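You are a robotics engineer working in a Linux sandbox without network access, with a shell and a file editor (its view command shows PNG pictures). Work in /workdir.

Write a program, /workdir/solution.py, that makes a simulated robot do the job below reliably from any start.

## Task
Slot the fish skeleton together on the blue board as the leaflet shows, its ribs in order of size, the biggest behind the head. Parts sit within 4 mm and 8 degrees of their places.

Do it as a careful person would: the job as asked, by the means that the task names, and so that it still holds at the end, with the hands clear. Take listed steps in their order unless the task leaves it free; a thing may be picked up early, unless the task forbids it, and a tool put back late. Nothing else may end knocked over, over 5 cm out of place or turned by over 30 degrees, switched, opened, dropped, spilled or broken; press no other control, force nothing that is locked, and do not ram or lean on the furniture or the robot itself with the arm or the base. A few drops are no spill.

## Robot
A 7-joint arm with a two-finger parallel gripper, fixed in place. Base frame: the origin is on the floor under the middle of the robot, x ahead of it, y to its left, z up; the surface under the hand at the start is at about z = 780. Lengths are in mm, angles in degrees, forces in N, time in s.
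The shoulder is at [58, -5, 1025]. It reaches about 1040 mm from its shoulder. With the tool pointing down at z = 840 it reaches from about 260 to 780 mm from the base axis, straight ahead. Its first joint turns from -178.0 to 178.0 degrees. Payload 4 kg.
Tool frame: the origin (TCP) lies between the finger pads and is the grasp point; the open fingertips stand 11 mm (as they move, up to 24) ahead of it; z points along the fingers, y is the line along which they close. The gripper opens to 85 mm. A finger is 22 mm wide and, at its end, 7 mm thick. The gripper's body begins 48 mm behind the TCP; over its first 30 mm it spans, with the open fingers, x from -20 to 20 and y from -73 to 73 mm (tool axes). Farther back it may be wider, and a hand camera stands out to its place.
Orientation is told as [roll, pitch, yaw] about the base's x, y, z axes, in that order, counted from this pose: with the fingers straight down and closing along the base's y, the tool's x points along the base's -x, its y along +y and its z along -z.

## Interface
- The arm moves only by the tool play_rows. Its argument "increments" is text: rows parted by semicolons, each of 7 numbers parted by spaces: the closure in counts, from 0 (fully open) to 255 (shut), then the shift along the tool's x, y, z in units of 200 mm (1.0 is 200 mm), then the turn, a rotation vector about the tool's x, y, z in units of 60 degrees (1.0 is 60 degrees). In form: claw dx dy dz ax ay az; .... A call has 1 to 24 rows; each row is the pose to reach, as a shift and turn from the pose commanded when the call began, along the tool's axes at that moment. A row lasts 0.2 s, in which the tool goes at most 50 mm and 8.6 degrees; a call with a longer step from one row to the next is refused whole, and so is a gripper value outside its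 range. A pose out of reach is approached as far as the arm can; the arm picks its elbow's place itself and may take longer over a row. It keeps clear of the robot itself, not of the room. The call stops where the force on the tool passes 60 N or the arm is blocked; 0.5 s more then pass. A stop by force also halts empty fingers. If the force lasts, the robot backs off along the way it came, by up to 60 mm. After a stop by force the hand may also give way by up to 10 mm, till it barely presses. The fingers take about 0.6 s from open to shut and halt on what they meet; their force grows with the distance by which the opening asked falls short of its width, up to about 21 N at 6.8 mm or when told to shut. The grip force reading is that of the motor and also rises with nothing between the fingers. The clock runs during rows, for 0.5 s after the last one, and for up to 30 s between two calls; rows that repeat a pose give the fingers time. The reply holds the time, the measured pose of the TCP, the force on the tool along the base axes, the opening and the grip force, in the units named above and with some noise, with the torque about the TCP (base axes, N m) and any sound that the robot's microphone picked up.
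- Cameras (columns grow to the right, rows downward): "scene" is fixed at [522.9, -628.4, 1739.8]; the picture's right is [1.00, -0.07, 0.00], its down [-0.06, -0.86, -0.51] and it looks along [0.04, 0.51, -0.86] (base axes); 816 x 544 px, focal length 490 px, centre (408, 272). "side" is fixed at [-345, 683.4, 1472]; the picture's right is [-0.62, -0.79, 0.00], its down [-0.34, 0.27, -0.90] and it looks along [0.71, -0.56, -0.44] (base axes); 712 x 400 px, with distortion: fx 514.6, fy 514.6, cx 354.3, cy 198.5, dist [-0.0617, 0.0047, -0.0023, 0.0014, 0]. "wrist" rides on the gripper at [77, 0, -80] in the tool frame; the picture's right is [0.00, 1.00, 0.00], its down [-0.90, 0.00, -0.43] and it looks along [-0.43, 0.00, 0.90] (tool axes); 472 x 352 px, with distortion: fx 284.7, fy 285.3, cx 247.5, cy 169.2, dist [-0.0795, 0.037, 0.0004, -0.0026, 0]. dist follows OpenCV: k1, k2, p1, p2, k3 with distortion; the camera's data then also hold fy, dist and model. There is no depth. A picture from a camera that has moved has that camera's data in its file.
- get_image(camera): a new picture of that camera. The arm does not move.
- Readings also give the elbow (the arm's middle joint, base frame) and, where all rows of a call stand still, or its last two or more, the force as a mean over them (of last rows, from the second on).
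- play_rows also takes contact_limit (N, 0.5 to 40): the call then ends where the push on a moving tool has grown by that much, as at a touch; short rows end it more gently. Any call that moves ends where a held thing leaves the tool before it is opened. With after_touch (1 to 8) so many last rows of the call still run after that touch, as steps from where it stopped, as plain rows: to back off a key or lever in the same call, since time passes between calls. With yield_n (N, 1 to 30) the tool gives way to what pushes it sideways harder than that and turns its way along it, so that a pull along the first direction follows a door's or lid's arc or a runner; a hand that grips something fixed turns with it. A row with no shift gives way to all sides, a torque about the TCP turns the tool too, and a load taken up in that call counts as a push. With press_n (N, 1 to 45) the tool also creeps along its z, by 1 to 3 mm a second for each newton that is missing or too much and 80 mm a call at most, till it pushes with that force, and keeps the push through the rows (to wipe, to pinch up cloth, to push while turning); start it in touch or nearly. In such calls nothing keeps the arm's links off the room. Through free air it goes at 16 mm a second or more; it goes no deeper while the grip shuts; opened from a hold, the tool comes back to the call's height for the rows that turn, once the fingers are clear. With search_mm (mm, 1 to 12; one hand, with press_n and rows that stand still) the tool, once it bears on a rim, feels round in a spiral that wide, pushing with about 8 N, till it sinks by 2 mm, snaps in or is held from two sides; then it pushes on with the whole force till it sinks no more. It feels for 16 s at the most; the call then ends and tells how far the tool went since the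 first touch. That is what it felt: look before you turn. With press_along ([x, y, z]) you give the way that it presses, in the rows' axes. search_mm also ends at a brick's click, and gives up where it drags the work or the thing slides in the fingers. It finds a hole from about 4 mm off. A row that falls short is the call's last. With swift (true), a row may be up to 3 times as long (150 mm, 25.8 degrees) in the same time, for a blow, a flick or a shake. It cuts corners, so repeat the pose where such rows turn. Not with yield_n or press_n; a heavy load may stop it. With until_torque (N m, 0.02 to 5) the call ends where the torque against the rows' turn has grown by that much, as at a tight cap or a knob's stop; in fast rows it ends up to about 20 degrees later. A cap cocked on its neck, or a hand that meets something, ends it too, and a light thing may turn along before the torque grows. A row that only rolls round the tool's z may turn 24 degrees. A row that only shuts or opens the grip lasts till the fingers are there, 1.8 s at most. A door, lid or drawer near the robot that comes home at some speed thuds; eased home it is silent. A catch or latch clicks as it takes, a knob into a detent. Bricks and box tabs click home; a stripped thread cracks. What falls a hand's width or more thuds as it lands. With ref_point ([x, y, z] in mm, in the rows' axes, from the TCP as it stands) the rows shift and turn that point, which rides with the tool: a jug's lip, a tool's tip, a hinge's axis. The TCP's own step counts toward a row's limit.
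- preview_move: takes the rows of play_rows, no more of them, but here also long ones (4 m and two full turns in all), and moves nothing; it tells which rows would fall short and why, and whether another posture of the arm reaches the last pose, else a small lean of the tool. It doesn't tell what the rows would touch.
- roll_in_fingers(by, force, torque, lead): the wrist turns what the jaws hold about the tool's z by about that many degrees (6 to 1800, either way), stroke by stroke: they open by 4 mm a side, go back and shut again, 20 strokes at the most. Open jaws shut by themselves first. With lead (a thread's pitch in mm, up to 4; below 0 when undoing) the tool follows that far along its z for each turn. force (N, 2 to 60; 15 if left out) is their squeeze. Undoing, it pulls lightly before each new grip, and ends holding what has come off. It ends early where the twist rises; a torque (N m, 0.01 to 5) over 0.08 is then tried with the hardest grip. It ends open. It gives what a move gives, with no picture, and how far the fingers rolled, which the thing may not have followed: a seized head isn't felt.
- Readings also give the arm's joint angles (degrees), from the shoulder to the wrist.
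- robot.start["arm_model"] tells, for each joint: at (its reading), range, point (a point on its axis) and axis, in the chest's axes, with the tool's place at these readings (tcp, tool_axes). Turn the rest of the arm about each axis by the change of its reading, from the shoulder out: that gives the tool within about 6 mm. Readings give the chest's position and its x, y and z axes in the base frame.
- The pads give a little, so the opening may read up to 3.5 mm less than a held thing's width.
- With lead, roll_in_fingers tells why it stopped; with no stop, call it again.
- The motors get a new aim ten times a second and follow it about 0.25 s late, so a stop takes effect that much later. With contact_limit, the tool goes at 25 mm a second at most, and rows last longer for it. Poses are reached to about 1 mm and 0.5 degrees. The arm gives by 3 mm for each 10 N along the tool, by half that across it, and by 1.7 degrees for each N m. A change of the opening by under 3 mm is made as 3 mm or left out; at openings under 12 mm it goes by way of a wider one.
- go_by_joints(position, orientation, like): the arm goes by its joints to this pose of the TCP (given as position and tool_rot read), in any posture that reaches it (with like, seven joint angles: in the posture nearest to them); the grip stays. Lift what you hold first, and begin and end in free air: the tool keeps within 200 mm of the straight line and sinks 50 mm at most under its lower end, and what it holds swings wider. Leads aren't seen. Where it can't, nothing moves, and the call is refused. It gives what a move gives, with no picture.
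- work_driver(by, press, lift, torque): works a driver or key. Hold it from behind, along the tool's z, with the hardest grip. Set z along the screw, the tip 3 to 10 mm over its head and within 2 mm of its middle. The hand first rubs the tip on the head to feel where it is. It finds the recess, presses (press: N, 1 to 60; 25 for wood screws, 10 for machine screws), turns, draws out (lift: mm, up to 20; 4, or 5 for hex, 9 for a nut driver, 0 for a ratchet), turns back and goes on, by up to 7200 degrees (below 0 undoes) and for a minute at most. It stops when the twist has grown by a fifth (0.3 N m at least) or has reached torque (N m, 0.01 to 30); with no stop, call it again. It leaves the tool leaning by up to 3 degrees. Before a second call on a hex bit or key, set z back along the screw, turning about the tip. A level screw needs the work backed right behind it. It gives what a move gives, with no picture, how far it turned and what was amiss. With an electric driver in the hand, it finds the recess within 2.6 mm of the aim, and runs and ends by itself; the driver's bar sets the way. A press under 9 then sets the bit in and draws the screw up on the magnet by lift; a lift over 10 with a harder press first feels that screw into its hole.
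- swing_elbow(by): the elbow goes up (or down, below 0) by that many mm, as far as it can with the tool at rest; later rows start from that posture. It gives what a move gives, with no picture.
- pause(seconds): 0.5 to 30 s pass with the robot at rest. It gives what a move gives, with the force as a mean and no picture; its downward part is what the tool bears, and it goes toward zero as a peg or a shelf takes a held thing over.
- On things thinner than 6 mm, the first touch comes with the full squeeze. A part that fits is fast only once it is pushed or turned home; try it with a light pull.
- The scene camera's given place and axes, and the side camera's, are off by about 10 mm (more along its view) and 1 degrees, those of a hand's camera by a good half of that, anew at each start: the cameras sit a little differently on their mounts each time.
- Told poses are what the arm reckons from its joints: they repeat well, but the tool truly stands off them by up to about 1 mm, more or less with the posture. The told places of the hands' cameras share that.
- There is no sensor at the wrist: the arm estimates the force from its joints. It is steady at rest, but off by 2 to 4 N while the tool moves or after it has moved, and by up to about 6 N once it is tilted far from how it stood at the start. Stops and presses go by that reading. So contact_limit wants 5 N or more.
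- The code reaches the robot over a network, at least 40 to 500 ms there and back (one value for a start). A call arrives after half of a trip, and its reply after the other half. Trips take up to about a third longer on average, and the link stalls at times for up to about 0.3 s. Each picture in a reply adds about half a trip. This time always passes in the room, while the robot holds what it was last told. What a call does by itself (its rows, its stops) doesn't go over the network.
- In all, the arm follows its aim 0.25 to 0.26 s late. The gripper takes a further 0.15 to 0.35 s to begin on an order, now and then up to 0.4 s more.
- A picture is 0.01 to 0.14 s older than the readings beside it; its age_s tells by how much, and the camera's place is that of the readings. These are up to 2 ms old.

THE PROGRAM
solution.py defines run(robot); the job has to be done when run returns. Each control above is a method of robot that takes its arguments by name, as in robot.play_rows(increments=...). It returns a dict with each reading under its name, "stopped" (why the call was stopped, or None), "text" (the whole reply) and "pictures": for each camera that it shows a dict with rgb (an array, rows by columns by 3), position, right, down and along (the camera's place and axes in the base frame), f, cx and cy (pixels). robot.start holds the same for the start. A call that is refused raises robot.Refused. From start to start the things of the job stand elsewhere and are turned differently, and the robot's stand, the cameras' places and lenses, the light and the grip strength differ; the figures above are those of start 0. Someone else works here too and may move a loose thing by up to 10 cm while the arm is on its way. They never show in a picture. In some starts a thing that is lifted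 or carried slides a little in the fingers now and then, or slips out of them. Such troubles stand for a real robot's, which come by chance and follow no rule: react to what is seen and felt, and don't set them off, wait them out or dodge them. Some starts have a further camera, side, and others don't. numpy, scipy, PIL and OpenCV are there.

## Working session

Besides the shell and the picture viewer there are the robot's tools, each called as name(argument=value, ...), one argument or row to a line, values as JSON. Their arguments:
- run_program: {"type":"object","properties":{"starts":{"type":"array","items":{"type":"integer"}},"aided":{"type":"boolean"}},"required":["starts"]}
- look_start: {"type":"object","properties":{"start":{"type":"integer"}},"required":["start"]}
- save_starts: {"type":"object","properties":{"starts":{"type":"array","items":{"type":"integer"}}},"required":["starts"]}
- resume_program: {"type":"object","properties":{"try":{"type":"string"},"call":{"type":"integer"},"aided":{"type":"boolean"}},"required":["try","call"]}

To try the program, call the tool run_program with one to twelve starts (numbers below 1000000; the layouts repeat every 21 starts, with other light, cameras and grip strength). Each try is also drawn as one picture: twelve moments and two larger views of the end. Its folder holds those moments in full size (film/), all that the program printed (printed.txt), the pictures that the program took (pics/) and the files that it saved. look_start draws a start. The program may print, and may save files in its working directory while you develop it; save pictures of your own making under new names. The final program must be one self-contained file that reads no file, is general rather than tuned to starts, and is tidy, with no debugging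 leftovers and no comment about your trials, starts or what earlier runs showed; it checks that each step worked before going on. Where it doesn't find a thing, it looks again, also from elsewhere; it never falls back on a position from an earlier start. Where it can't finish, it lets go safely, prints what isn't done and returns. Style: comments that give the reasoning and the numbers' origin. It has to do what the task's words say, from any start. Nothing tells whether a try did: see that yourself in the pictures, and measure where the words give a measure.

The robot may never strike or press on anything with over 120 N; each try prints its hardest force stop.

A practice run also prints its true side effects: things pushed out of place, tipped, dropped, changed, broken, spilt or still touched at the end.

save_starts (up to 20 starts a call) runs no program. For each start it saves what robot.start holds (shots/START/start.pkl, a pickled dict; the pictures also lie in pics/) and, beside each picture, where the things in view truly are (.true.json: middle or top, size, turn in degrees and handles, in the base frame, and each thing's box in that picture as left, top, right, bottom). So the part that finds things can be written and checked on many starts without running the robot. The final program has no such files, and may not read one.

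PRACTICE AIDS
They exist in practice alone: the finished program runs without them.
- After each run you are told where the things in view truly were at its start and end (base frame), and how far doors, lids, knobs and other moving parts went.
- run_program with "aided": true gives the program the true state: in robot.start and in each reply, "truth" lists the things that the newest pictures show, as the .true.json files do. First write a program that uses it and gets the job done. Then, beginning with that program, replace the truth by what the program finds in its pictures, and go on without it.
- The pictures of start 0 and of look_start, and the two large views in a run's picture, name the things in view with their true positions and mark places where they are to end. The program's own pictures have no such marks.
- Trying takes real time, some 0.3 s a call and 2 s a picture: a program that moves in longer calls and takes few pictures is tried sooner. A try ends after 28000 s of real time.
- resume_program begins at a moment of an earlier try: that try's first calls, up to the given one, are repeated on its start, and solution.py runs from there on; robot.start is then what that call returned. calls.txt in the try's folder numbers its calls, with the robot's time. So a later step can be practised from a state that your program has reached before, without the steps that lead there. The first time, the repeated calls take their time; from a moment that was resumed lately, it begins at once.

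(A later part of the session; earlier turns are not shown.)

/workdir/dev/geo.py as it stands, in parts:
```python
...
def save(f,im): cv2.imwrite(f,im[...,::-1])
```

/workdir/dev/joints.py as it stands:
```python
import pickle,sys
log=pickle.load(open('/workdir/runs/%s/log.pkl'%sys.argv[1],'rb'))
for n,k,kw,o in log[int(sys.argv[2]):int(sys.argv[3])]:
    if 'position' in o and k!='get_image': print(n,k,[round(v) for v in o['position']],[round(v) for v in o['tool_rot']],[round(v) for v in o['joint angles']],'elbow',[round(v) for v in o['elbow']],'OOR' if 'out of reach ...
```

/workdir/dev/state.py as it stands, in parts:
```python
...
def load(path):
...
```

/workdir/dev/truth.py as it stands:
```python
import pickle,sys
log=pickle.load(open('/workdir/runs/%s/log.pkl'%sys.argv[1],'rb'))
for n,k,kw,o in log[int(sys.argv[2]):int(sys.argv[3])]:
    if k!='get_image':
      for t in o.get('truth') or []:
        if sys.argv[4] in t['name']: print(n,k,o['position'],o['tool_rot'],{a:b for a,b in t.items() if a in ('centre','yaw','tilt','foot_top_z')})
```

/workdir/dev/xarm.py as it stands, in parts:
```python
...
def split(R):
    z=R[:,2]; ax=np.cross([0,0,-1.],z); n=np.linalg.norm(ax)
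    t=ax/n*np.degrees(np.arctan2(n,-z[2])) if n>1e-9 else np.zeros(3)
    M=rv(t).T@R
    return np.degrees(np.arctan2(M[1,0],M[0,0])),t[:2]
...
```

run_program(
  starts=[43,50,47,55,57,59],
  aided=true,
)

```text
start 43: the program ran to its end; ended at 1330 s after 610 calls; force stops 0; side effects: none; picture: runs/021_start43/film.png
truly, at the start (base frame, mm): fish backbone middle [772.0, -115.0, 838.0], turned -86.0 degrees; fish rib middle [474.0, 337.0, 833.0], turned -86.0 degrees; fish rib middle [477.0, 299.0, 855.0], turned -86.0 degrees; fish rib middle [480.0, 261.0, 819.0], turned -86.0 degrees; fish rib middle [483.0, 223.0, 842.0], turned -86.0 degrees; fish rib middle [486.0, 185.0, 828.0], turned -86.0 degrees; forked prop middle [559.0, 312.0, 829.0], turned -86.0 degrees; plywood seaweed middle [565.0, 227.0, 821.0], turned -86.0 degrees; fish rib middle [474.0, -432.0, 846.0], turned -65.0 degrees; fish rib middle [490.0, -466.0, 823.0], turned -65.0 degrees; fish rib middle [506.0, -500.0, 851.0], turned -65.0 degrees; fish rib middle [522.0, -535.0, 837.0], turned -65.0 degrees; forked prop middle [553.0, -408.0, 829.0], turned -65.0 degrees; plywood seaweed middle [589.0, -485.0, 821.0], turned -65.0 degrees; blue display board middle [582.0, -100.0, 789.0], turned -90.0 degrees; slotted block middle [527.0, -470.0, 789.0], turned -65.0 degrees
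truly, at the end (base frame, mm): fish backbone middle [582.0, -97.0, 879.0], turned -90.0 degrees; fish rib middle [582.0, -130.0, 878.0], turned -90.0 degrees; fish rib middle [583.0, 5.0, 878.0], turned -90.0 degrees; fish rib middle [582.0, -211.0, 878.0], turned -90.0 degrees; fish rib middle [582.0, -76.0, 878.0], turned -90.0 degrees; fish rib middle [582.0, -157.0, 878.0], turned -90.0 degrees; forked prop middle [582.0, 57.0, 829.0], turned -90.0 degrees; plywood seaweed middle [530.0, -176.0, 821.0], turned 90.0 degrees; fish rib middle [582.0, -49.0, 878.0], turned -90.0 degrees; fish rib middle [582.0, -184.0, 878.0], turned -90.0 degrees; fish rib middle [583.0, -22.0, 878.0], turned -90.0 degrees; fish rib middle [582.0, -103.0, 878.0], turned 90.0 degrees; forked prop middle [582.0, -259.0, 829.0], turned -90.0 degrees; plywood seaweed middle [634.0, -26.0, 821.0], turned -90.0 degrees; blue display board middle [582.0, -101.0, 789.0], turned -90.0 degrees; grooved strip middle [773.0, -119.0, 789.0], turned -86.0 degrees
The skeleton is complete.

start 50: the program ran to its end; ended at 1071 s after 467 calls; force stops 0; side effects: none; picture: runs/021_start50/film.png
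truly, at the start (base frame, mm): fish backbone middle [724.0, -202.0, 838.0], turned -95.0 degrees; fish rib middle [550.0, 226.0, 833.0], turned -54.0 degrees; fish rib middle [573.0, 195.0, 855.0], turned -54.0 degrees; fish rib middle [595.0, 164.0, 819.0], turned -54.0 degrees; fish rib middle [618.0, 134.0, 842.0], turned -54.0 degrees; fish rib middle [640.0, 103.0, 828.0], turned -54.0 degrees; forked prop middle [634.0, 249.0, 829.0], turned -54.0 degrees; plywood seaweed middle [685.0, 181.0, 821.0], turned -54.0 degrees; fish rib middle [439.0, -511.0, 846.0], turned -78.0 degrees; fish rib middle [447.0, -548.0, 823.0], turned -78.0 degrees; fish rib middle [455.0, -585.0, 851.0], turned -78.0 degrees; fish rib middle [462.0, -622.0, 837.0], turned -78.0 degrees; forked prop middle [522.0, -506.0, 829.0], turned -78.0 degrees; plywood seaweed middle [539.0, -589.0, 821.0], turned -78.0 degrees; blue display board middle [582.0, -200.0, 789.0], turned -90.0 degrees; grooved strip middle [723.0, -206.0, 789.0], turned -95.0 degrees
truly, at the end (base frame, mm): fish backbone middle [582.0, -197.0, 879.0], turned -90.0 degrees; fish rib middle [582.0, -230.0, 878.0], turned -90.0 degrees; fish rib middle [582.0, -95.0, 878.0], turned -90.0 degrees; fish rib middle [583.0, -311.0, 878.0], turned -90.0 degrees; fish rib middle [582.0, -176.0, 878.0], turned 90.0 degrees; fish rib middle [582.0, -257.0, 878.0], turned -90.0 degrees; forked prop middle [582.0, -43.0, 829.0], turned -90.0 degrees; plywood seaweed middle [530.0, -276.0, 821.0], turned -90.0 degrees; fish rib middle [582.0, -149.0, 878.0], turned -90.0 degrees; fish rib middle [583.0, -284.0, 878.0], turned -90.0 degrees; fish rib middle [582.0, -122.0, 878.0], turned -90.0 degrees; fish rib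 middle [583.0, -203.0, 878.0], turned -90.0 degrees; forked prop middle [582.0, -359.0, 829.0], turned -90.0 degrees; plywood seaweed middle [634.0, -126.0, 821.0], turned -90.0 degrees; blue display board middle [582.0, -201.0, 789.0], turned -90.0 degrees; grooved strip middle [723.0, -206.0, 789.0], turned -95.0 degrees
The skeleton is complete.

start 47: the program ran to its end; ended at 844 s after 405 calls; force stops 0; side effects: none; picture: runs/021_start47/film.png
truly, at the start (base frame, mm): fish backbone middle [715.0, -262.0, 838.0], turned -83.0 degrees; fish rib middle [580.0, 254.0, 833.0], turned -63.0 degrees; fish rib middle [597.0, 220.0, 855.0], turned -63.0 degrees; fish rib middle [615.0, 186.0, 819.0], turned -63.0 degrees; fish rib middle [632.0, 153.0, 842.0], turned -63.0 degrees; fish rib middle [650.0, 119.0, 828.0], turned -63.0 degrees; forked prop middle [667.0, 264.0, 829.0], turned -63.0 degrees; plywood seaweed middle [706.0, 188.0, 821.0], turned -63.0 degrees; fish rib middle [473.0, -450.0, 846.0], turned -93.0 degrees; fish rib middle [471.0, -488.0, 823.0], turned -93.0 degrees; fish rib middle [469.0, -526.0, 851.0], turned -93.0 degrees; fish rib middle [468.0, -564.0, 837.0], turned -93.0 degrees; forked prop middle [554.0, -466.0, 829.0], turned -93.0 degrees; plywood seaweed middle [550.0, -551.0, 821.0], turned -93.0 degrees; slotted block middle [643.0, 201.0, 789.0], turned -63.0 degrees; blue display board middle [582.0, -150.0, 789.0], turned -90.0 degrees
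truly, at the end (base frame, mm): fish backbone middle [582.0, -146.0, 879.0], turned -90.0 degrees; fish rib middle [582.0, -179.0, 878.0], turned -90.0 degrees; fish rib middle [582.0, -44.0, 878.0], turned -90.0 degrees; fish rib middle [582.0, -260.0, 878.0], turned -90.0 degrees; fish rib middle [582.0, -125.0, 878.0], turned -90.0 degrees; fish rib middle [582.0, -206.0, 878.0], turned -90.0 degrees; forked prop middle [582.0, 8.0, 829.0], turned -90.0 degrees; plywood seaweed middle [530.0, -225.0, 821.0], turned -90.0 degrees; fish rib middle [582.0, -98.0, 878.0], turned 90.0 degrees; fish rib middle [582.0, -233.0, 878.0], turned -90.0 degrees; fish rib middle [582.0, -71.0, 878.0], turned -90.0 degrees; fish rib middle [582.0, -152.0, 878.0], turned -90.0 degrees; forked prop middle [582.0, -308.0, 829.0], turned -90.0 degrees; plywood seaweed middle [634.0, -76.0, 821.0], turned -90.0 degrees; blue display board middle [582.0, -150.0, 789.0], turned -90.0 degrees; grooved strip middle [715.0, -267.0, 789.0], turned -83.0 degrees
The skeleton is complete.

start 55: the program ran to its end; ended at 4428 s after 4021 calls; force stops 0; side effects: none; picture: runs/021_start55/film.png
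truly, at the start (base frame, mm): fish backbone middle [813.0, -120.0, 838.0], turned -103.0 degrees; fish rib middle [561.0, 396.0, 833.0], turned -81.0 degrees; fish rib middle [567.0, 358.0, 855.0], turned -81.0 degrees; fish rib middle [572.0, 320.0, 819.0], turned -81.0 degrees; fish rib middle [578.0, 283.0, 842.0], turned -81.0 degrees; fish rib middle [584.0, 245.0, 828.0], turned -81.0 degrees; forked prop middle [647.0, 378.0, 829.0], turned -81.0 degrees; plywood seaweed middle [660.0, 294.0, 821.0], turned -81.0 degrees; fish rib middle [561.0, -366.0, 846.0], turned -96.0 degrees; fish rib middle [557.0, -404.0, 823.0], turned -96.0 degrees; fish rib middle [554.0, -441.0, 851.0], turned -96.0 degrees; fish rib middle [550.0, -479.0, 837.0], turned -96.0 degrees; forked prop middle [642.0, -386.0, 829.0], turned -96.0 degrees; plywood seaweed middle [633.0, -470.0, 821.0], turned -96.0 degrees; blue display board middle [632.0, -50.0, 789.0], turned -90.0 degrees
truly, at the end (base frame, mm): fish backbone middle [632.0, -46.0, 879.0], turned -90.0 degrees; fish rib middle [471.0, 357.0, 809.0], turned -71.0 degrees; fish rib middle [632.0, 56.0, 878.0], turned -91.0 degrees; fish rib middle [565.0, 315.0, 819.0], turned -71.0 degrees; fish rib middle [632.0, -25.0, 878.0], turned -90.0 degrees; fish rib middle [591.0, 244.0, 828.0], turned -71.0 degrees; forked prop middle [632.0, 108.0, 829.0], turned -90.0 degrees; plywood seaweed middle [580.0, -126.0, 821.0], turned -90.0 degrees; fish rib middle [632.0, 2.0, 878.0], turned -90.0 degrees; fish rib middle [558.0, -403.0, 823.0], turned -96.0 degrees; fish rib middle [632.0, 29.0, 878.0], turned -90.0 degrees; fish rib middle [632.0, -53.0, 878.0], turned -90.0 degrees; forked prop middle [632.0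, -208.0, 829.0], turned -90.0 degrees; plywood seaweed middle [633.0, -470.0, 821.0], turned -96.0 degrees
Not in place: seaweed, rib 6, rib 7, rib 8, rib 9.

start 57: the program ran to its end; ended at 916 s after 436 calls; force stops 0; side effects: none; picture: runs/021_start57/film.png
truly, at the start (base frame, mm): fish backbone middle [733.0, -92.0, 838.0], turned -94.0 degrees; fish rib middle [485.0, 337.0, 833.0], turned -88.0 degrees; fish rib middle [486.0, 299.0, 855.0], turned -88.0 degrees; fish rib middle [488.0, 261.0, 819.0], turned -88.0 degrees; fish rib middle [489.0, 223.0, 842.0], turned -88.0 degrees; fish rib middle [490.0, 185.0, 828.0], turned -88.0 degrees; forked prop middle [568.0, 309.0, 829.0], turned -88.0 degrees; plywood seaweed middle [571.0, 224.0, 821.0], turned -88.0 degrees; fish rib middle [546.0, -447.0, 846.0], turned -52.0 degrees; fish rib middle [570.0, -477.0, 823.0], turned -52.0 degrees; fish rib middle [593.0, -507.0, 851.0], turned -52.0 degrees; fish rib middle [617.0, -536.0, 837.0], turned -52.0 degrees; forked prop middle [618.0, -406.0, 829.0], turned -52.0 degrees; plywood seaweed middle [671.0, -472.0, 821.0], turned -52.0 degrees; blue display board middle [582.0, -100.0, 789.0], turned -90.0 degrees; slotted block middle [607.0, -472.0, 789.0], turned -52.0 degrees
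truly, at the end (base frame, mm): fish backbone middle [582.0, -96.0, 879.0], turned -90.0 degrees; fish rib middle [582.0, -129.0, 878.0], turned -90.0 degrees; fish rib middle [582.0, 6.0, 878.0], turned -90.0 degrees; fish rib middle [581.0, -210.0, 878.0], turned -90.0 degrees; fish rib middle [582.0, -75.0, 878.0], turned -90.0 degrees; fish rib middle [582.0, -156.0, 878.0], turned -90.0 degrees; forked prop middle [582.0, 58.0, 829.0], turned -90.0 degrees; plywood seaweed middle [530.0, -175.0, 821.0], turned -90.0 degrees; fish rib middle [582.0, -48.0, 878.0], turned -90.0 degrees; fish rib middle [582.0, -183.0, 878.0], turned -90.0 degrees; fish rib middle [582.0, -21.0, 878.0], turned 90.0 degrees; fish rib middle [582.0, -102.0, 878.0], turned 90.0 degrees; forked prop middle [582.0, -258.0, 829.0], turned -90.0 degrees; plywood seaweed middle [634.0, -26.0, 821.0], turned -90.0 degrees; blue display board middle [582.0, -100.0, 789.0], turned -90.0 degrees; grooved strip middle [732.0, -97.0, 789.0], turned -94.0 degrees
The skeleton is complete.

start 59: the program ran to its end; ended at 1468 s after 621 calls; force stops 0; side effects: none; picture: runs/021_start59/film.png
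truly, at the start (base frame, mm): fish backbone middle [749.0, -156.0, 838.0], turned -97.0 degrees; fish rib middle [586.0, 321.0, 833.0], turned -92.0 degrees; fish rib middle [584.0, 283.0, 855.0], turned -92.0 degrees; fish rib middle [583.0, 245.0, 819.0], turned -92.0 degrees; fish rib middle [582.0, 207.0, 842.0], turned -92.0 degrees; fish rib middle [580.0, 169.0, 828.0], turned -92.0 degrees; forked prop middle [666.0, 287.0, 829.0], turned -92.0 degrees; plywood seaweed middle [664.0, 203.0, 821.0], turned -92.0 degrees; fish rib middle [518.0, -408.0, 846.0], turned -71.0 degrees; fish rib middle [530.0, -444.0, 823.0], turned -71.0 degrees; fish rib middle [543.0, -480.0, 851.0], turned -71.0 degrees; fish rib middle [555.0, -516.0, 837.0], turned -71.0 degrees; forked prop middle [599.0, -393.0, 829.0], turned -71.0 degrees; plywood seaweed middle [627.0, -473.0, 821.0], turned -71.0 degrees; blue display board middle [582.0, -100.0, 789.0], turned -90.0 degrees; slotted block middle [567.0, -452.0, 789.0], turned -71.0 degrees
truly, at the end (base frame, mm): fish backbone middle [583.0, -95.0, 879.0], turned -90.0 degrees; fish rib middle [583.0, -129.0, 878.0], turned -90.0 degrees; fish rib middle [583.0, 6.0, 878.0], turned -90.0 degrees; fish rib middle [583.0, -210.0, 878.0], turned -90.0 degrees; fish rib middle [583.0, -75.0, 878.0], turned -90.0 degrees; fish rib middle [583.0, -156.0, 878.0], turned -90.0 degrees; forked prop middle [582.0, 58.0, 829.0], turned -90.0 degrees; plywood seaweed middle [530.0, -176.0, 821.0], turned 90.0 degrees; fish rib middle [583.0, -48.0, 878.0], turned -90.0 degrees; fish rib middle [583.0, -183.0, 878.0], turned -90.0 degrees; fish rib middle [583.0, -21.0, 878.0], turned -90.0 degrees; fish rib middle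 [582.0, -102.0, 878.0], turned -90.0 degrees; forked prop middle [583.0, -258.0, 829.0], turned -90.0 degrees; plywood seaweed middle [634.0, -26.0, 821.0], turned -90.0 degrees; blue display board middle [582.0, -100.0, 789.0], turned -90.0 degrees; grooved strip middle [748.0, -160.0, 789.0], turned -97.0 degrees
The skeleton is complete.
```

```bash
cd /workdir; f=runs/021_start55/notes.txt; wc -l $f; grep TROUBLE $f | sed -E 's/^\[[^]]*\] //' | sort | uniq -c | sort -rn | head; grep -vE "follow |seen |not found" $f | sed -n '40,130p' | cut -c1-190
```

```text
3188 runs/021_start55/notes.txt
    928 TROUBLE the robot refused a move: it found no way there; nothing moved
      2 TROUBLE the arm stopped on its way: out of reach
      2 TROUBLE it slipped out of the fingers
      1 TROUBLE the seaweed's foot isn't where it should be
      1 TROUBLE the seaweed isn't seen in its seat
      1 TROUBLE the seaweed didn't go home
      1 TROUBLE the fingers didn't get the seaweed
      1 TROUBLE the fingers didn't get the rib 6
   [90] TRUTH MOVED plywood seaweed [620. 163. 807.] -124.0 -> [623. 168. 802.] -122.0 tilt 73
[106 218s] FOUND seaweed [624.68 170.23 801.64] [622.7  167.52 801.7 ] [-0.51 -0.81  0.3 ] [ 0.84 -0.54 -0.01] 0.92 (0.92, 0.92, 0.90, 0.86)
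[106 218s] grip seaweed faces [ 0.97  0.   -0.26] [-0.26  0.   -0.97] 0.00 (72.24, 8.00, None)
[111 235s] gripped 6.10 6.00 (-0.40, 0.90, 0.40)
   [112] TRUTH HELD plywood seaweed [ 0.42  0.08 15.9 ] at [623. 168. 827.] yaw -123.0 tilt 73
[112 237s] lay down [494.28 139.47 807.58] [ 0.37  0.64 -0.67]
   [116] TEXT ["stopped in row 17: the force on the tool changed by as much as was asked; the commanded pose now lies on the row's line, as far along as the tool got"]
   [117] TRUTH LEFT plywood seaweed at [500. 148. 795.] yaw 79.0 tilt 80 [773.0, 818.0]
   [118] TRUTH MOVED plywood seaweed [500. 148. 795.] 79.0 -> [497. 148. 783.] 70.0 tilt 90
[128 276s] FOUND seaweed [501.75 145.45 788.87] [496.96 146.87 782.38] [-0.94  0.34 -0.  ] [-0. -0.  1.] 0.98 (0.96, 0.95, 0.57, 0.98, 0.96, 0.96)
[128 276s] grip seaweed edges [ 0.   -0.74 -0.67] [ 0.   -0.67  0.74] 0 (60.36, 3.40, block of 4 ribs)
   [133] TEXT ["stopped in row 8: the force on the tool changed by as much as was asked; the commanded pose now lies on the row's line, as far along as the tool got"]
[133 295s] bed True True 0.42
   [135] TRUTH MOVED plywood seaweed [497. 148. 783.] 70.0 -> [498. 146. 783.] 71.0 tilt 90
[135 298s] gripped 47.70 48.00 (0.70, 0.20, 0.30)
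   [136] TRUTH HELD plywood seaweed [-0.99 -0.13 29.96] at [498. 146. 808.] yaw 71.0 tilt 90
   [140] TEXT ['out of reach, approached as far as the arm can: row 1']
   [146] TEXT ["stopped in row 18: the force on the tool changed by as much as was asked; the commanded pose now lies on the row's line, as far along as the tool got"]
[146 326s] entered 0.00 14.34 (0.30, 2.30, -1.30) True
   [148] TRUTH IN HAND plywood seaweed [-0.99 -0.13 29.96] -> [-3.14  0.67 29.2 ] yaw 174.0 tilt 2
   [148] TEXT ["stopped in row 19: the force on the tool changed by as much as was asked; the commanded pose now lies on the row's line, as far along as the tool got"]
[148 332s] gauged 1.54
   [150] TEXT ["stopped in row 7: the force on the tool changed by as much as was asked; the commanded pose now lies on the row's line, as far along as the tool got"]
[150 336s] entered 0 13.20 (0.40, 0.80, -0.70) True
   [152] TEXT ["stopped in row 8: the force on the tool changed by as much as was asked; the commanded pose now lies on the row's line, as far along as the tool got"]
[152 340s] entered 0.70 12.90 (-0.90, 1.60, -0.80) True
   [154] TEXT ["stopped in row 8: the force on the tool changed by as much as was asked; the commanded pose now lies on the row's line, as far along as the tool got"]
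[154 343s] entered -0.70 12.60 (0.20, 0.60, -1.20) True
   [156] TEXT ["stopped in row 8: the force on the tool changed by as much as was asked; the commanded pose now lies on the row's line, as far along as the tool got"]
[156 347s] entered 1.40 12.80 (0.30, 1.70, -1.00) True
   [158] TEXT ["stopped in row 8: the force on the tool changed by as much as was asked; the commanded pose now lies on the row's line, as far along as the tool got"]
[158 351s] entered -1.40 12.10 (-0.10, 1.50, -0.80) True
   [160] TEXT ["stopped in row 8: the force on the tool changed by as much as was asked; the commanded pose now lies on the row's line, as far along as the tool got"]
[160 354s] entered 0.30 12.40 (-0.80, 1.40, -0.70) True
   [162] TEXT ["stopped in row 8: the force on the tool changed by as much as was asked; the commanded pose now lies on the row's line, as far along as the tool got"]
[162 358s] entered -0.30 12.30 (0.20, 2.30, -0.50) True
   [164] TRUTH IN HAND plywood seaweed [-3.14  0.67 29.2 ] -> [-3.97 -0.08 26.82] yaw 175.0 tilt 11
   [164] TEXT ["stopped in row 8: the force on the tool changed by as much as was asked; the commanded pose now lies on the row's line, as far along as the tool got"]
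[164 362s] entered 2.10 12.00 (0.90, 1.60, -0.70) True
   [166] TEXT ["stopped in row 8: the force on the tool changed by as much as was asked; the commanded pose now lies on the row's line, as far along as the tool got"]
[166 366s] entered -2.10 11.80 (-1.20, 1.90, -0.70) True
   [168] TEXT ["stopped in row 8: the force on the tool changed by as much as was asked; the commanded pose now lies on the row's line, as far along as the tool got"]
[168 369s] entered 2.80 11.50 (-0.90, 2.00, -0.60) True
[170 373s] entered -2.80 10.90 (-0.50, 2.10, 4.30) False
   [172] TEXT ["stopped in row 8: the force on the tool changed by as much as was asked; the commanded pose now lies on the row's line, as far along as the tool got"]
[172 377s] entered 3.50 10.60 (1.00, 1.70, -0.40) True
[174 380s] entered -3.50 10.50 (-1.10, 1.80, 3.40) False
[175 382s] TROUBLE the seaweed didn't go home
[183 398s] entered 0.00 10.40 (-0.30, 2.40, 4.00) False
   [185] TRUTH IN HAND plywood seaweed [-3.97 -0.08 26.82] -> [-4.81  0.27 24.52] yaw 175.0 tilt 18
[185 403s] TROUBLE the seaweed's foot isn't where it should be
[193 419s] entered 0.00 9.50 (-0.10, 0.90, 3.10) False
[194 421s] pushed 6.70 (-0.20, -2.20, 8.40) False
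   [195] TRUTH LEFT plywood seaweed at [ 642. -407.  801.] yaw 176.0 tilt 90 [798.0, 804.0]
[221 474s] FOUND seaweed [ 640.79 -402.47  806.58] [ 641.21 -407.79  800.3 ] [-0.08 -1.   -0.01] [-0.   -0.01  1.  ] 0.97 (0.93, 0.96, 0.95, 0.97, 0.94, 0.94, 0.93, 0.96, 0.95, 0.97, 0.94, 0
   [243] TEXT ['out of reach, approached as far as the arm can: row 1']
   [247] TEXT ['out of reach, approached as far as the arm can: row 1']
   [259] TEXT ['out of reach, approached as far as the arm can: row 1']
   [262] TEXT ['out of reach, approached as far as the arm can: row 1']
   [298] TEXT ['out of reach, approached as far as the arm can: row 1']
[303 648s] grip seaweed edges [ 0. -1. -0.] [ 0.  0. -1.] 0 (82.51, 3.40, None)
   [309] TEXT ["stopped in row 9: the force on the tool changed by as much as was asked; the commanded pose now lies on the row's line, as far along as the tool got"]
[309 671s] bed True True 0.70
[311 675s] gripped 48.10 48.00 (1.20, 0.40, 3.20)
   [312] TRUTH HELD plywood seaweed [14.99  0.29 18.7 ] at [ 641. -407.  825.] yaw 175.0 tilt 90
   [312] TRUTH HELD plywood seaweed [-48.4   -2.97  23.14] at [ 633. -470.  821.] yaw -96.0 tilt 0
[312 677s] lay down [ 507.15 -262.62  801.9 ] [ 0.  0. -1.]
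   [313] TRUTH LEFT plywood seaweed at [ 633. -470.  821.] yaw -96.0 tilt 0 [785.0, 857.0]
   [315] TEXT ['out of reach, approached as far as the arm can: row 1']
   [318] TEXT ["stopped in row 15: the force on the tool changed by as much as was asked; the commanded pose now lies on the row's line, as far along as the tool got"]
   [319] TRUTH LEFT plywood seaweed at [ 499. -276.  783.] yaw -31.0 tilt 90 [780.0, 786.0]
[330 722s] FOUND seaweed [ 497.1  -279.78  790.02] [ 499.06 -276.35  782.55] [0.52 0.85 0.  ] [-0.  0.  1.] 0.96 (0.95, 0.93, 0.95, 0.96, 0.95, 0.93, 0.95, 0.95, 0.96, 0.59, 0.95, 0.95)
   [344] TEXT ['out of reach, approached as far as the arm can: row 1']
   [367] TEXT ['out of reach, approached as far as the arm can: row 1']
   [391] TEXT ['out of reach, approached as far as the arm can: row 1']
   [421] TEXT ['out of reach, approached as far as the arm can: row 1']
[422 921s] grip seaweed edges [ 0. -1. -0.] [ 0. -0.  1.] 0 (83.76, 3.40, None)
   [425] TEXT ['out of reach, approached as far as the arm can: row 1']
[429 944s] bed True False -2
[431 947s] gripped 48.10 48.00 (0.00, 0.90, 6.90)
   [432] TRUTH HELD plywood seaweed [-12.42   0.18  19.  ] at [ 500. -276.  804.] yaw -31.0 tilt 90
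[432 950s] lay down [ 506.99 -262.9   801.9 ] [ 0.  0. -1.]
   [436] TEXT ["stopped in row 15: the force on the tool changed by as much as was asked; the commanded pose now lies on the row's line, as far along as the tool got"]
   [437] TRUTH LEFT plywood seaweed at [ 500. -275.  783.] yaw -30.0 tilt 90 [780.0, 786.0]
   [441] TEXT ['out of reach, approached as far as the arm can: row 1']
[450 992s] FOUND seaweed [ 497.39 -279.18  789.96] [ 499.72 -275.19  782.44] [ 0.51  0.86 -0.  ] [-0. -0. -1.] 0.94 (0.94, 0.94, 0.94, 0.53, 0.94, 0.94, 0.94, 0.94, 0.94, 0.53, 0.94, 0.94)
   [475] TEXT ['out of reach, approached as far as the arm can: row 1']
   [499] TEXT ['out of reach, approached as far as the arm can: row 1']
   [529] TEXT ['out of reach, approached as far as the arm can: row 1']
[530 1164s] grip seaweed edges [ 0.  1. -0.] [ 0. -0. -1.] 0 (83.94, 3.40, None)
   [534] TEXT ['out of reach, approached as far as the arm can: row 1']
```

```bash
cd /workdir; f=runs/021_start55/notes.txt; awk '/\[194 /,/\[221 /' $f | cut -c1-150 | head -30; echo ...; grep -vE "follow |seen |not found|out of reach, app|stopped in row|HELD|LEFT" $f | awk '/\[530 /,0' | head -75 | cut -c1-150
```

```text
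[194 421s] pushed 6.70 (-0.20, -2.20, 8.40) False
   [195] TRUTH LEFT plywood seaweed at [ 642. -407.  801.] yaw 176.0 tilt 90 [798.0, 804.0]
[198 428s] follow block of 4 ribs [1.22 0.19] -0.25 0.82
[198 428s] seen seaweed 0.97 4.68 0.22
[200 433s] follow block of 4 ribs [-0.24  0.13] 0.15 0.82
[200 433s] seen seaweed 1.04 5.12 0.30
[202 439s] follow block of 4 ribs [ 0.19 -0.44] -0.14 0.77
[202 439s] seen seaweed 1.49 5.28 0.22
[202 439s] TROUBLE the seaweed isn't seen in its seat
[207 446s] follow block of 4 ribs [0.01 0.6 ] 0.05 0.85
[207 446s] seen seaweed 0.04 0.50 0.01
[207 446s] seen rib 2 0.17 0.94 0.89
[207 446s] seen rib 3 0.42 1.18 0.96
[207 446s] seen rib 5 0.27 0.31 0.62
[207 446s] seen rib 8 0.44 0.99 0.73
[209 451s] follow block of 4 ribs [-0.3  -0.27] 0.05 0.85
[209 451s] seen seaweed 0.53 0.56 0.10
[211 457s] follow block of 4 ribs [ 0.28 -0.18] -0.07 0.77
[211 457s] seen seaweed 0.66 0.79 0.36
[221 474s] FOUND seaweed [ 640.79 -402.47  806.58] [ 641.21 -407.79  800.3 ] [-0.08 -1.   -0.01] [-0.   -0.01  1.  ] 0.97 (0.93, 0.96, 0.95, 0.97, 0.9
...
[530 1164s] grip seaweed edges [ 0.  1. -0.] [ 0. -0. -1.] 0 (83.94, 3.40, None)
   [536] TRUTH MOVED plywood seaweed [ 500. -275.  783.] -30.0 -> [ 436. -332.  783.] -29.0 tilt 90
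[538 1192s] bed True True 0.70
[540 1195s] gripped 0.00 48.00 (1.70, 0.70, 5.70)
[541 1197s] TROUBLE the fingers didn't get the seaweed
[558 1228s] FOUND seaweed [ 434.87 -335.04  790.15] [ 435.39 -332.39  782.29] [ 0.49  0.87 -0.01] [0.   0.01 1.  ] 0.97 (0.97, 0.95, 0.95, 0.94, 0.97,
[675 1486s] grip seaweed edges [ 0.   -0.62 -0.79] [ 0.    0.79 -0.62] 0 (29.81, 3.40, board)
[683 1515s] bed True True 0.43
[685 1518s] gripped 47.70 48.00 (0.60, 4.30, -1.60)
[693 1538s] entered 0.00 6.63 (0.70, 0.00, 0.80) False
[694 1540s] pushed -0.17 (-0.10, 0.70, 4.60) False
[701 1556s] PART seaweed
[780 1720s] PART backbone
[783 1730s] grip backbone faces [-0.03  0.   -1.  ] [-1.    0.    0.03] 8.00 (15.22, 8.00, board)
   TRUTH leaflet [1024.  -13.  913.] -94.0
   [789] TRUTH MOVED fish backbone [ 813. -120.  838.] -103.0 -> [ 812. -119.  840.] -103.0 tilt 8
   [789] TRUTH MOVED grooved strip [ 812. -124.  789.] -103.0 -> [ 817. -125.  790.] -103.0 tilt 3
[789 1747s] gripped 6.10 6.00 (0.60, 0.10, 2.90)
   [790] TRUTH MOVED grooved strip [ 817. -125.  790.] -103.0 -> [ 814. -125.  789.] -103.0 tilt 0
[797 1760s] entered 0.00 38.50 (-0.30, -0.30, 0.50) False
[798 1763s] pushed -1.80 (-0.10, 0.30, 1.80) False
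[803 1772s] PART rib 1
[803 1772s] grip rib 1 faces [ 0. -0. -1.] [1. 0. 0.] 0.00 (5.84, 8.00, board)
[809 1785s] gripped 6.10 6.00 (0.90, 1.80, 0.80)
   [811] INJECTED ['rib 1', 'travel', 0.33]
   [811] TRUTH MOVED fish rib 113 [578. 283. 842.] -81.0 -> [579. 280. 842.] -81.0 tilt 3
   [811] TEXT ['heard: thud']
[811 1789s] TROUBLE it slipped out of the fingers
[868 1921s] FOUND rib 1 [582.59 287.53 861.12] [581.95 287.03 867.99] [-0.01 -0.04  1.  ] [ 0.15 -0.99 -0.04] 0.57 (0.53, 0.54, 0.57, 0.28, 0.22, 0.14
[939 2085s] grip rib 1 faces [ 0.  0. -1.] [-1.  0.  0.] 0.00 (8.75, 8.00, board)
   [945] TRUTH MOVED fish rib 140 [583. 286. 868.] -82.0 -> [583. 288. 868.] -81.0 tilt 3
[945 2104s] gripped 6.10 6.00 (-0.40, -0.40, 1.50)
[953 2117s] entered 0.00 78.18 (0.20, 0.70, 0.40) False
[954 2122s] pushed 0.08 (-0.40, 0.40, 3.10) False
[958 2127s] PART rib 2
[958 2127s] grip rib 2 faces [ 0. -0. -1.] [1. 0. 0.] 0.00 (5.17, 8.00, board)
[964 2141s] gripped 6.10 6.00 (1.00, 0.00, 3.40)
[972 2156s] entered 0.00 72.74 (1.50, 1.00, 0.90) False
[973 2160s] pushed -0.26 (0.00, 0.90, 3.60) False
[977 2166s] PART rib 3
[977 2166s] grip rib 3 faces [ 0. -0. -1.] [1. 0. 0.] 0.00 (4.06, 8.00, board)
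[983 2178s] gripped 6.10 6.00 (0.80, 0.40, 0.80)
[991 2192s] entered 0.00 69.14 (0.60, 0.50, -0.20) False
[992 2196s] pushed -0.16 (2.30, 0.60, 3.20) False
[996 2202s] PART rib 4
[1017 2243s] FOUND rib 4 [578.62 282.2  843.08] [578.52 279.19 839.24] [-0.05 -0.01  1.  ] [ 0.32 -0.95  0.  ] 0.59 (0.57, 0.56, 0.56, 0.59)
[1100 2421s] grip rib 4 faces [ 0.  0. -1.] [-1.  0.  0.] 0.00 (3.23, 8.00, board)
   [1106] TRUTH MOVED fish rib 95 [561. 396. 833.] -81.0 -> [488. 365. 820.] -69.0 tilt 121
   [1106] TRUTH MOVED fish rib 68 [572. 320. 819.] -81.0 -> [566. 314. 819.] -70.0 tilt 0
   [1106] TRUTH MOVED fish rib 113 [579. 280. 842.] -81.0 -> [579. 279. 842.] -71.0 tilt 1
   [1106] TRUTH MOVED fish rib 86 [584. 245. 828.] -81.0 -> [593. 243. 828.] -70.0 tilt 0
   [1106] TRUTH MOVED slotted block [604. 325. 789.] -81.0 -> [597. 325. 789.] -70.0 tilt 0
[1106 2441s] gripped 6.10 6.00 (1.90, -0.80, 0.20)
   [1107] TRUTH MOVED fish rib 95 [488. 365. 820.] -69.0 -> [471. 357. 809.] -71.0 tilt 115
   [1107] TRUTH MOVED fish rib 86 [593. 243. 828.] -70.0 -> [591. 244. 828.] -71.0 tilt 0
[1114 2455s] entered 0.00 64.24 (-0.60, 0.70, -0.40) False
[1115 2459s] pushed -2.26 (-0.20, 0.10, -1.00) False
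[1119 2465s] PART rib 5
[1119 2465s] grip rib 5 faces [ 0. -0. -1.] [1. 0. 0.] 0.00 (4.79, 8.00, board)
[1125 2478s] gripped 6.10 6.00 (0.20, -0.30, -1.00)
[1133 2493s] entered 0.00 59.44 (0.70, 0.00, 0.10) False
[1134 2497s] pushed 0.04 (0.40, -0.20, 3.10) False
[1138 2503s] PART rib 6
[1138 2503s] grip rib 6 faces [ 0. -0. -1.] [1. 0. 0.] 0.00 (5.17, 8.00, board)
[1146 2519s] grip rib 6 faces [ 0. -0. -1.] [1. 0. 0.] 0.00 (5.03, 8.00, board)
[1152 2532s] gripped 0.00 6.00 (0.40, 0.90, 0.30)
[1153 2533s] TROUBLE the fingers didn't get the rib 6
[1184 2595s] FOUND rib 6 [464.38 354.15 804.86] [470.46 356.46 808.82] [-0.86 -0.3  -0.42] [ 0.33 -0.94  0.01] 0.98 (0.98, 0.30, 0.27)
[1231 2702s] TROUBLE the arm stopped on its way: out of reach
[1235 2708s] TROUBLE the arm stopped on its way: out of reach
[1237 2711s] TROUBLE the robot refused a move: it found no way there; nothing moved
[1239 2713s] TROUBLE the robot refused a move: it found no way there; nothing moved
[1241 2715s] TROUBLE the robot refused a move: it found no way there; nothing moved
[1243 2717s] TROUBLE the robot refused a move: it found no way there; nothing moved
[1245 2719s] TROUBLE the robot refused a move: it found no way there; nothing moved
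```

```bash
cd /workdir; python3 dev/truth.py 021_start55 135 196 seaweed | grep -v "633.0, -470" | awk 'NR<=9 || NR%6==0' | cut -c1-200; python3 dev/truth.py 021_start55 146 147 block;  python3 dev/joints.py 021_start55 1222 1240 | cut -c1-200; grep -E "^\[(1[3-4][0-9]) " runs/021_start55/notes.txt | grep follow
```

```text
135 play_rows [477.7, 153.2, 804.4] [0.1, -42.0, -20.1] {'centre': [498.0, 146.0, 783.0], 'yaw': 71.0, 'tilt': 90, 'foot_top_z': [780.0, 786.0]}
136 play_rows [478.5, 153.2, 829.6] [0.2, -42.0, -20.2] {'centre': [498.0, 146.0, 808.0], 'yaw': 71.0, 'tilt': 90, 'foot_top_z': [805.0, 811.0]}
137 play_rows [549.3, -70.3, 1004.6] [34.6, -8.3, -133.4] {'centre': [558.0, -86.0, 980.0], 'yaw': -36.0, 'tilt': 65, 'foot_top_z': [949.0, 1011.0]}
138 play_rows [639.2, -353.9, 1005.7] [5.3, 47.1, 92.2] {'centre': [637.0, -374.0, 984.0], 'yaw': 179.0, 'tilt': 5, 'foot_top_z': [946.0, 1022.0]}
139 play_rows [643.1, -365.5, 1005.3] [0.2, 48.1, 84.5] {'centre': [641.0, -386.0, 984.0], 'yaw': 174.0, 'tilt': 2, 'foot_top_z': [947.0, 1020.0]}
140 swing_elbow [643.2, -365.5, 1005.7] [0.2, 48.1, 84.4] {'centre': [641.0, -386.0, 984.0], 'yaw': 174.0, 'tilt': 2, 'foot_top_z': [948.0, 1021.0]}
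142 play_rows [644.0, -364.6, 1005.4] [0.3, 48.2, 84.4] {'centre': [642.0, -385.0, 984.0], 'yaw': 174.0, 'tilt': 2, 'foot_top_z': [947.0, 1021.0]}
143 play_rows [644.4, -364.4, 872.1] [0.3, 48.2, 84.5] {'centre': [642.0, -385.0, 851.0], 'yaw': 174.0, 'tilt': 2, 'foot_top_z': [814.0, 887.0]}
145 play_rows [643.2, -363.8, 868.9] [0.3, 48.2, 84.4] {'centre': [641.0, -384.0, 848.0], 'yaw': 174.0, 'tilt': 2, 'foot_top_z': [811.0, 884.0]}
148 play_rows [644.7, -355.5, 855.8] [0.3, 48.2, 84.5] {'centre': [642.0, -375.0, 834.0], 'yaw': 174.0, 'tilt': 2, 'foot_top_z': [798.0, 871.0]}
154 play_rows [643.4, -364.6, 855.4] [0.0, 48.2, 84.0] {'centre': [641.0, -384.0, 834.0], 'yaw': 174.0, 'tilt': 4, 'foot_top_z': [798.0, 871.0]}
160 play_rows [643.0, -363.7, 855.2] [-0.2, 48.1, 84.4] {'centre': [641.0, -382.0, 834.0], 'yaw': 175.0, 'tilt': 8, 'foot_top_z': [798.0, 871.0]}
166 play_rows [643.0, -366.6, 854.6] [-0.5, 47.9, 83.9] {'centre': [641.0, -384.0, 834.0], 'yaw': 175.0, 'tilt': 12, 'foot_top_z': [798.0, 870.0]}
172 play_rows [643.5, -360.9, 853.4] [0.0, 48.0, 84.0] {'centre': [642.0, -377.0, 834.0], 'yaw': 175.0, 'tilt': 16, 'foot_top_z': [798.0, 869.0]}
179 play_rows [643.9, -364.7, 1001.6] [0.1, 47.8, 84.0] {'centre': [642.0, -381.0, 982.0], 'yaw': 175.0, 'tilt': 16, 'foot_top_z': [946.0, 1017.0]}
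186 play_rows [644.8, -356.5, 1001.3] [0.3, 48.1, 84.4] {'centre': [643.0, -372.0, 982.0], 'yaw': 175.0, 'tilt': 19, 'foot_top_z': [946.0, 1017.0]}
194 play_rows [642.3, -368.9, 849.5] [-0.2, 49.0, 83.9] {'centre': [641.0, -383.0, 831.0], 'yaw': 175.0, 'tilt': 25, 'foot_top_z': [798.0, 865.0]}
146 play_rows [642.9, -364.5, 855.6] [-0.6, 48.1, 83.6] {'centre': [587.0, -426.0, 789.0], 'yaw': -96.0, 'tilt': 0, 'foot_top_z': [780.0, 798.0]}
1223 play_rows [263, 554, 1158] [0, 19, -110] [62, 26, -14, 56, 8, 80, -4] elbow [151, 160, 1403]  
1225 play_rows [248, 515, 1156] [0, 25, -110] [59, 15, -16, 75, 6, 66, -4] elbow [121, 89, 1432]  
1227 play_rows [240, 491, 1153] [0, 29, -110] [56, 9, -16, 85, 4, 58, -3] elbow [99, 49, 1441]  
1229 play_rows [20, 588, 1068] [0, -20, -10] [96, 50, -28, 31, 40, 111, 64] elbow [30, 320, 1296]  
1231 play_rows [20, 319, 1068] [20, -2, -88] [65, 16, -63, 96, 29, 91, -39] elbow [116, 97, 1430] OOR 
1232 play_rows [8, 321, 1102] [20, -3, -88] [65, 17, -67, 90, 29, 98, -40] elbow [120, 104, 1428]  
1233 play_rows [8, 321, 1102] [20, -3, -88] [65, 17, -67, 90, 29, 98, -40] elbow [120, 105, 1428]  
1234 play_rows [8, 321, 1102] [20, -3, -88] [65, 17, -67, 90, 29, 98, -40] elbow [120, 105, 1428]  
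1235 play_rows [52, 245, 1092] [19, 5, -107] [26, 18, -107, 104, 30, 97, -65] elbow [179, 42, 1427] OOR 
1236 play_rows [46, 246, 1109] [19, 5, -107] [28, 18, -108, 101, 30, 101, -66] elbow [179, 48, 1426] OOR 
1237 play_rows [24, 247, 1172] [19, 5, -107] [42, 23, -108, 88, 32, 116, -74] elbow [187, 96, 1415] OOR 
1238 play_rows [23, 247, 1172] [19, 5, -107] [42, 23, -108, 88, 32, 116, -74] elbow [186, 96, 1415] OOR 
1239 play_rows [24, 247, 1172] [19, 5, -107] [42, 23, -108, 88, 32, 116, -74] elbow [186, 96, 1415] OOR 
[141 313s] follow block of 4 ribs [-0.84  0.54] 0.08 0.90
[144 321s] follow block of 4 ribs [-0.61 -0.85] 0.09 0.78
```

```bash
cd /workdir; cat mont.py | head -20; python3 - <<'E'
from PIL import Image
import glob
fs=sorted(glob.glob('runs/021_start55/pics/*_wrist.png'),key=lambda s:int(s.split('/')[-1].split('_')[0]))
ns=[int(s.split('/')[-1].split('_')[0]) for s in fs]
print([n for n in ns if 190<n<260])
sel=[f for f,n in zip(fs,ns) if 204<=n<=222][:6]
im=Image.new('RGB',(472*3,352*2))
for k,f in enumerate(sel): im.paste(Image.open(f),(472*(k%3),352*(k//3)))
im.save('tmp.png'); print(sel)
E
```

```text
import sys
from PIL import Image
out=sys.argv[1]; cols=int(sys.argv[2]); sc=float(sys.argv[3]); fs=sys.argv[4:]
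ims=[Image.open(f).convert('RGB') for f in fs]
ims=[i.resize((int(i.width*sc),int(i.height*sc)),Image.LANCZOS) for i in ims]
w=max(i.width for i in ims);h=max(i.height for i in ims)
m=Image.new('RGB',(w*cols,h*((len(ims)+cols-1)//cols)))
for k,i in enumerate(ims): m.paste(i,((k%cols)*w,(k//cols)*h))
m.save(out)
[214, 217, 225, 228, 236, 238, 240, 246, 248, 250, 252, 254, 257, 259]
['runs/021_start55/pics/214_wrist.png', 'runs/021_start55/pics/217_wrist.png']
```

View /workdir/tmp.png

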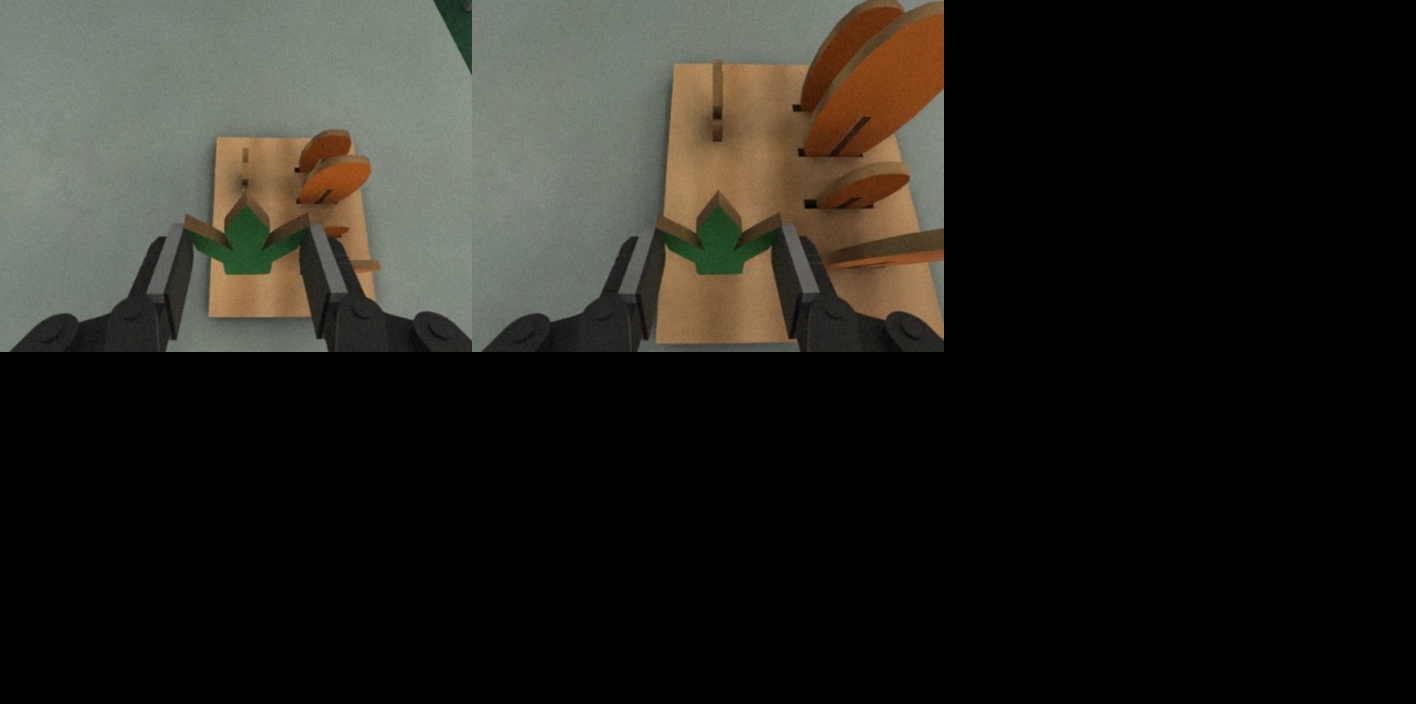

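```bash
cd /workdir; cat > dev/edges.py <<'E'
import glob,re,sys
for f in sorted(glob.glob('runs/*/notes.txt')):
    if f[5:8]<sys.argv[1]: continue
    cur=None
    for l in open(f):
        m=re.match(r'\[(\d+) \d+s\] (\w+) (.*)',l)
        if not m: continue
        n,k,rest=m.groups()
        if k=='grip' and re.search(r' (edges|faces) ',rest):
            if cur and cur[3]: print(*cur[:3],' '.join(cur[3]))
            cur=[f[5:-10],n,rest.split(' [')[0]+'>'+rest.split(',')[-1].strip(' )\n')[:5],[]] if ' edges ' in rest else None
        elif cur and k=='entered': cur[3].append('e')
        elif cur and k=='pushed': cur[3].append('P%s'%rest.split()[0])
        elif cur and k=='TROUBLE': cur[3].append('T:'+rest[-14:].replace(' ','_'))
    if cur and cur[3]: print(*cur[:3],' '.join(cur[3]))
E
python3 dev/edges.py 012 | sed -E 's/(e ){13,}/e*13+ /g' | grep -v "free_spot\|for_the" | cut -c1-140
```

```text
016_start12 931 rib 9 edges>block T::_out_of_reach
017_start11 108 seaweed edges>board e P0.29
017_start11 224 rib 2 edges>board T:of_the_fingers
017_start11 249 rib 2 edges>board e P0.38
017_start12 101 seaweed edges>board e P0.17
017_start19 93 prop edges>board e e e e e P-0.20
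017_start19 169 seaweed edges>board e P0.75
017_start19 364 rib 5 edges>board e P-0.04
019_start0 145 backbone edges>board e P20.60 T:didn't_go_home e P35.27 T:didn't_go_home T:r_the_backbone e P28.11 T:didn't_go_home e P34.97 
019_start33 97 seaweed edges>board e P0.15
019_start9 250 seaweed edges>None T:et_the_seaweed
019_start9 305 seaweed edges>board e e e P-0.30
019_start9 665 rib 8 edges>block e e e e e e P-0.10
020_start43 184 backbone edges>board e P19.98 T:didn't_go_home e P16.08
020_start43 1001 prop edges>None T:of_the_fingers
020_start43 1032 prop edges>board e P-1.50
020_start43 1057 backbone edges>board e P1.47
020_start43 1549 rib 4 edges>board T:of_the_fingers
020_start43 1690 rib 4 edges>board T:of_the_fingers
020_start43 1941 rib 5 edges>block e e e e e e e e e P0.10
020_start43 2083 rib 1 edges>block e*13+ T:didn't_go_home T:of_the_fingers
020_start46 68 prop edges>board e*13+ P-0.40
020_start46 445 rib 8 edges>block e*13+ T:didn't_go_home*13+ T:didn't_go_home
020_start46 712 rib 8 edges>block T:_get_the_rib_8
020_start46 738 rib 8 edges>block e*13+ T:didn't_go_home*13+ T:didn't_go_home*13+ T:didn't_go_home*13+ T:didn't_go_home
020_start46 1237 rib 2 edges>block e e e P0.10
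020_start46 1285 rib 8 edges>block e P-0.04
020_start46 1330 rib 9 edges>block e P1.27
020_start50 65 prop edges>board T:of_the_fingers
020_start54 61 prop edges>board e P-2.08
020_start54 123 seaweed edges>board e P0.13
020_start54 370 rib 7 edges>block T:of_the_fingers
020_start54 401 rib 7 edges>block e e e P-0.40
021_start43 131 seaweed edges>board T:et_the_seaweed
021_start43 187 seaweed edges>block T:of_the_fingers
021_start43 216 seaweed edges>None T:of_the_fingers
021_start43 247 seaweed edges>block T:of_the_fingers
021_start43 300 seaweed edges>board e P-2.22
021_start47 173 rib 1 edges>block e P1.03
021_start47 260 rib 3 edges>board e P0.99
021_start50 137 seaweed edges>board e P0.14
021_start50 343 rib 4 edges>board e P1.06
021_start55 128 seaweed edges>block e*13+ T:didn't_go_home e T:e_it_should_be e P6.70 T:en_in_its_seat
021_start55 530 seaweed edges>None T:et_the_seaweed
021_start55 675 seaweed edges>board e P-0.17
021_start57 65 prop edges>board e P0.74
021_start57 160 seaweed edges>block e P0.33
021_start57 271 rib 2 edges>board e P-0.40
021_start57 332 rib 5 edges>board e P-0.10
021_start59 502 rib 6 edges>board e e e e e e P-0.20
```

```bash
cd /workdir; f=runs/021_start55/notes.txt; grep -E "not found" $f | sed -E 's/\((.{30}).*/(\1/' | cut -c1-170 | head -14; python3 - <<'E'
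import pickle
from PIL import Image
log=pickle.load(open('runs/021_start55/log.pkl','rb'))
ps=[(n,o['pictures']['wrist']['rgb']) for n,k,kw,o in log if k=='get_image' and 205<=n<=232]
print([n for n,_ in ps])
im=Image.new('RGB',(472*3,352*3))
for k,(n,p) in enumerate(ps[:3]+ps[-6:]): im.paste(Image.fromarray(p),(472*(k%3),352*(k//3)))
im.save('tmp.png')
E
```

```text
[846 1861s] not found rib 4 [591.65 279.4  907.8 ] [579.31 280.75 884.07] [ 0.26 -0.12  0.96] [ 0.15 -0.98 -0.17] 0.45 (0.39, 0.39, 0.45, 0.31, 0.29, 
[857 1890s] not found rib 1 [580.63 286.69 860.74] [581.8  287.33 865.23] [-0.   -0.05  1.  ] [ 0.15 -0.99 -0.04] 0.50 (0.50, 0.37, 0.47, 0.42, 0.40, 
[207, 209, 211, 213, 215, 217, 219, 221, 224, 226, 228, 230, 232]
```

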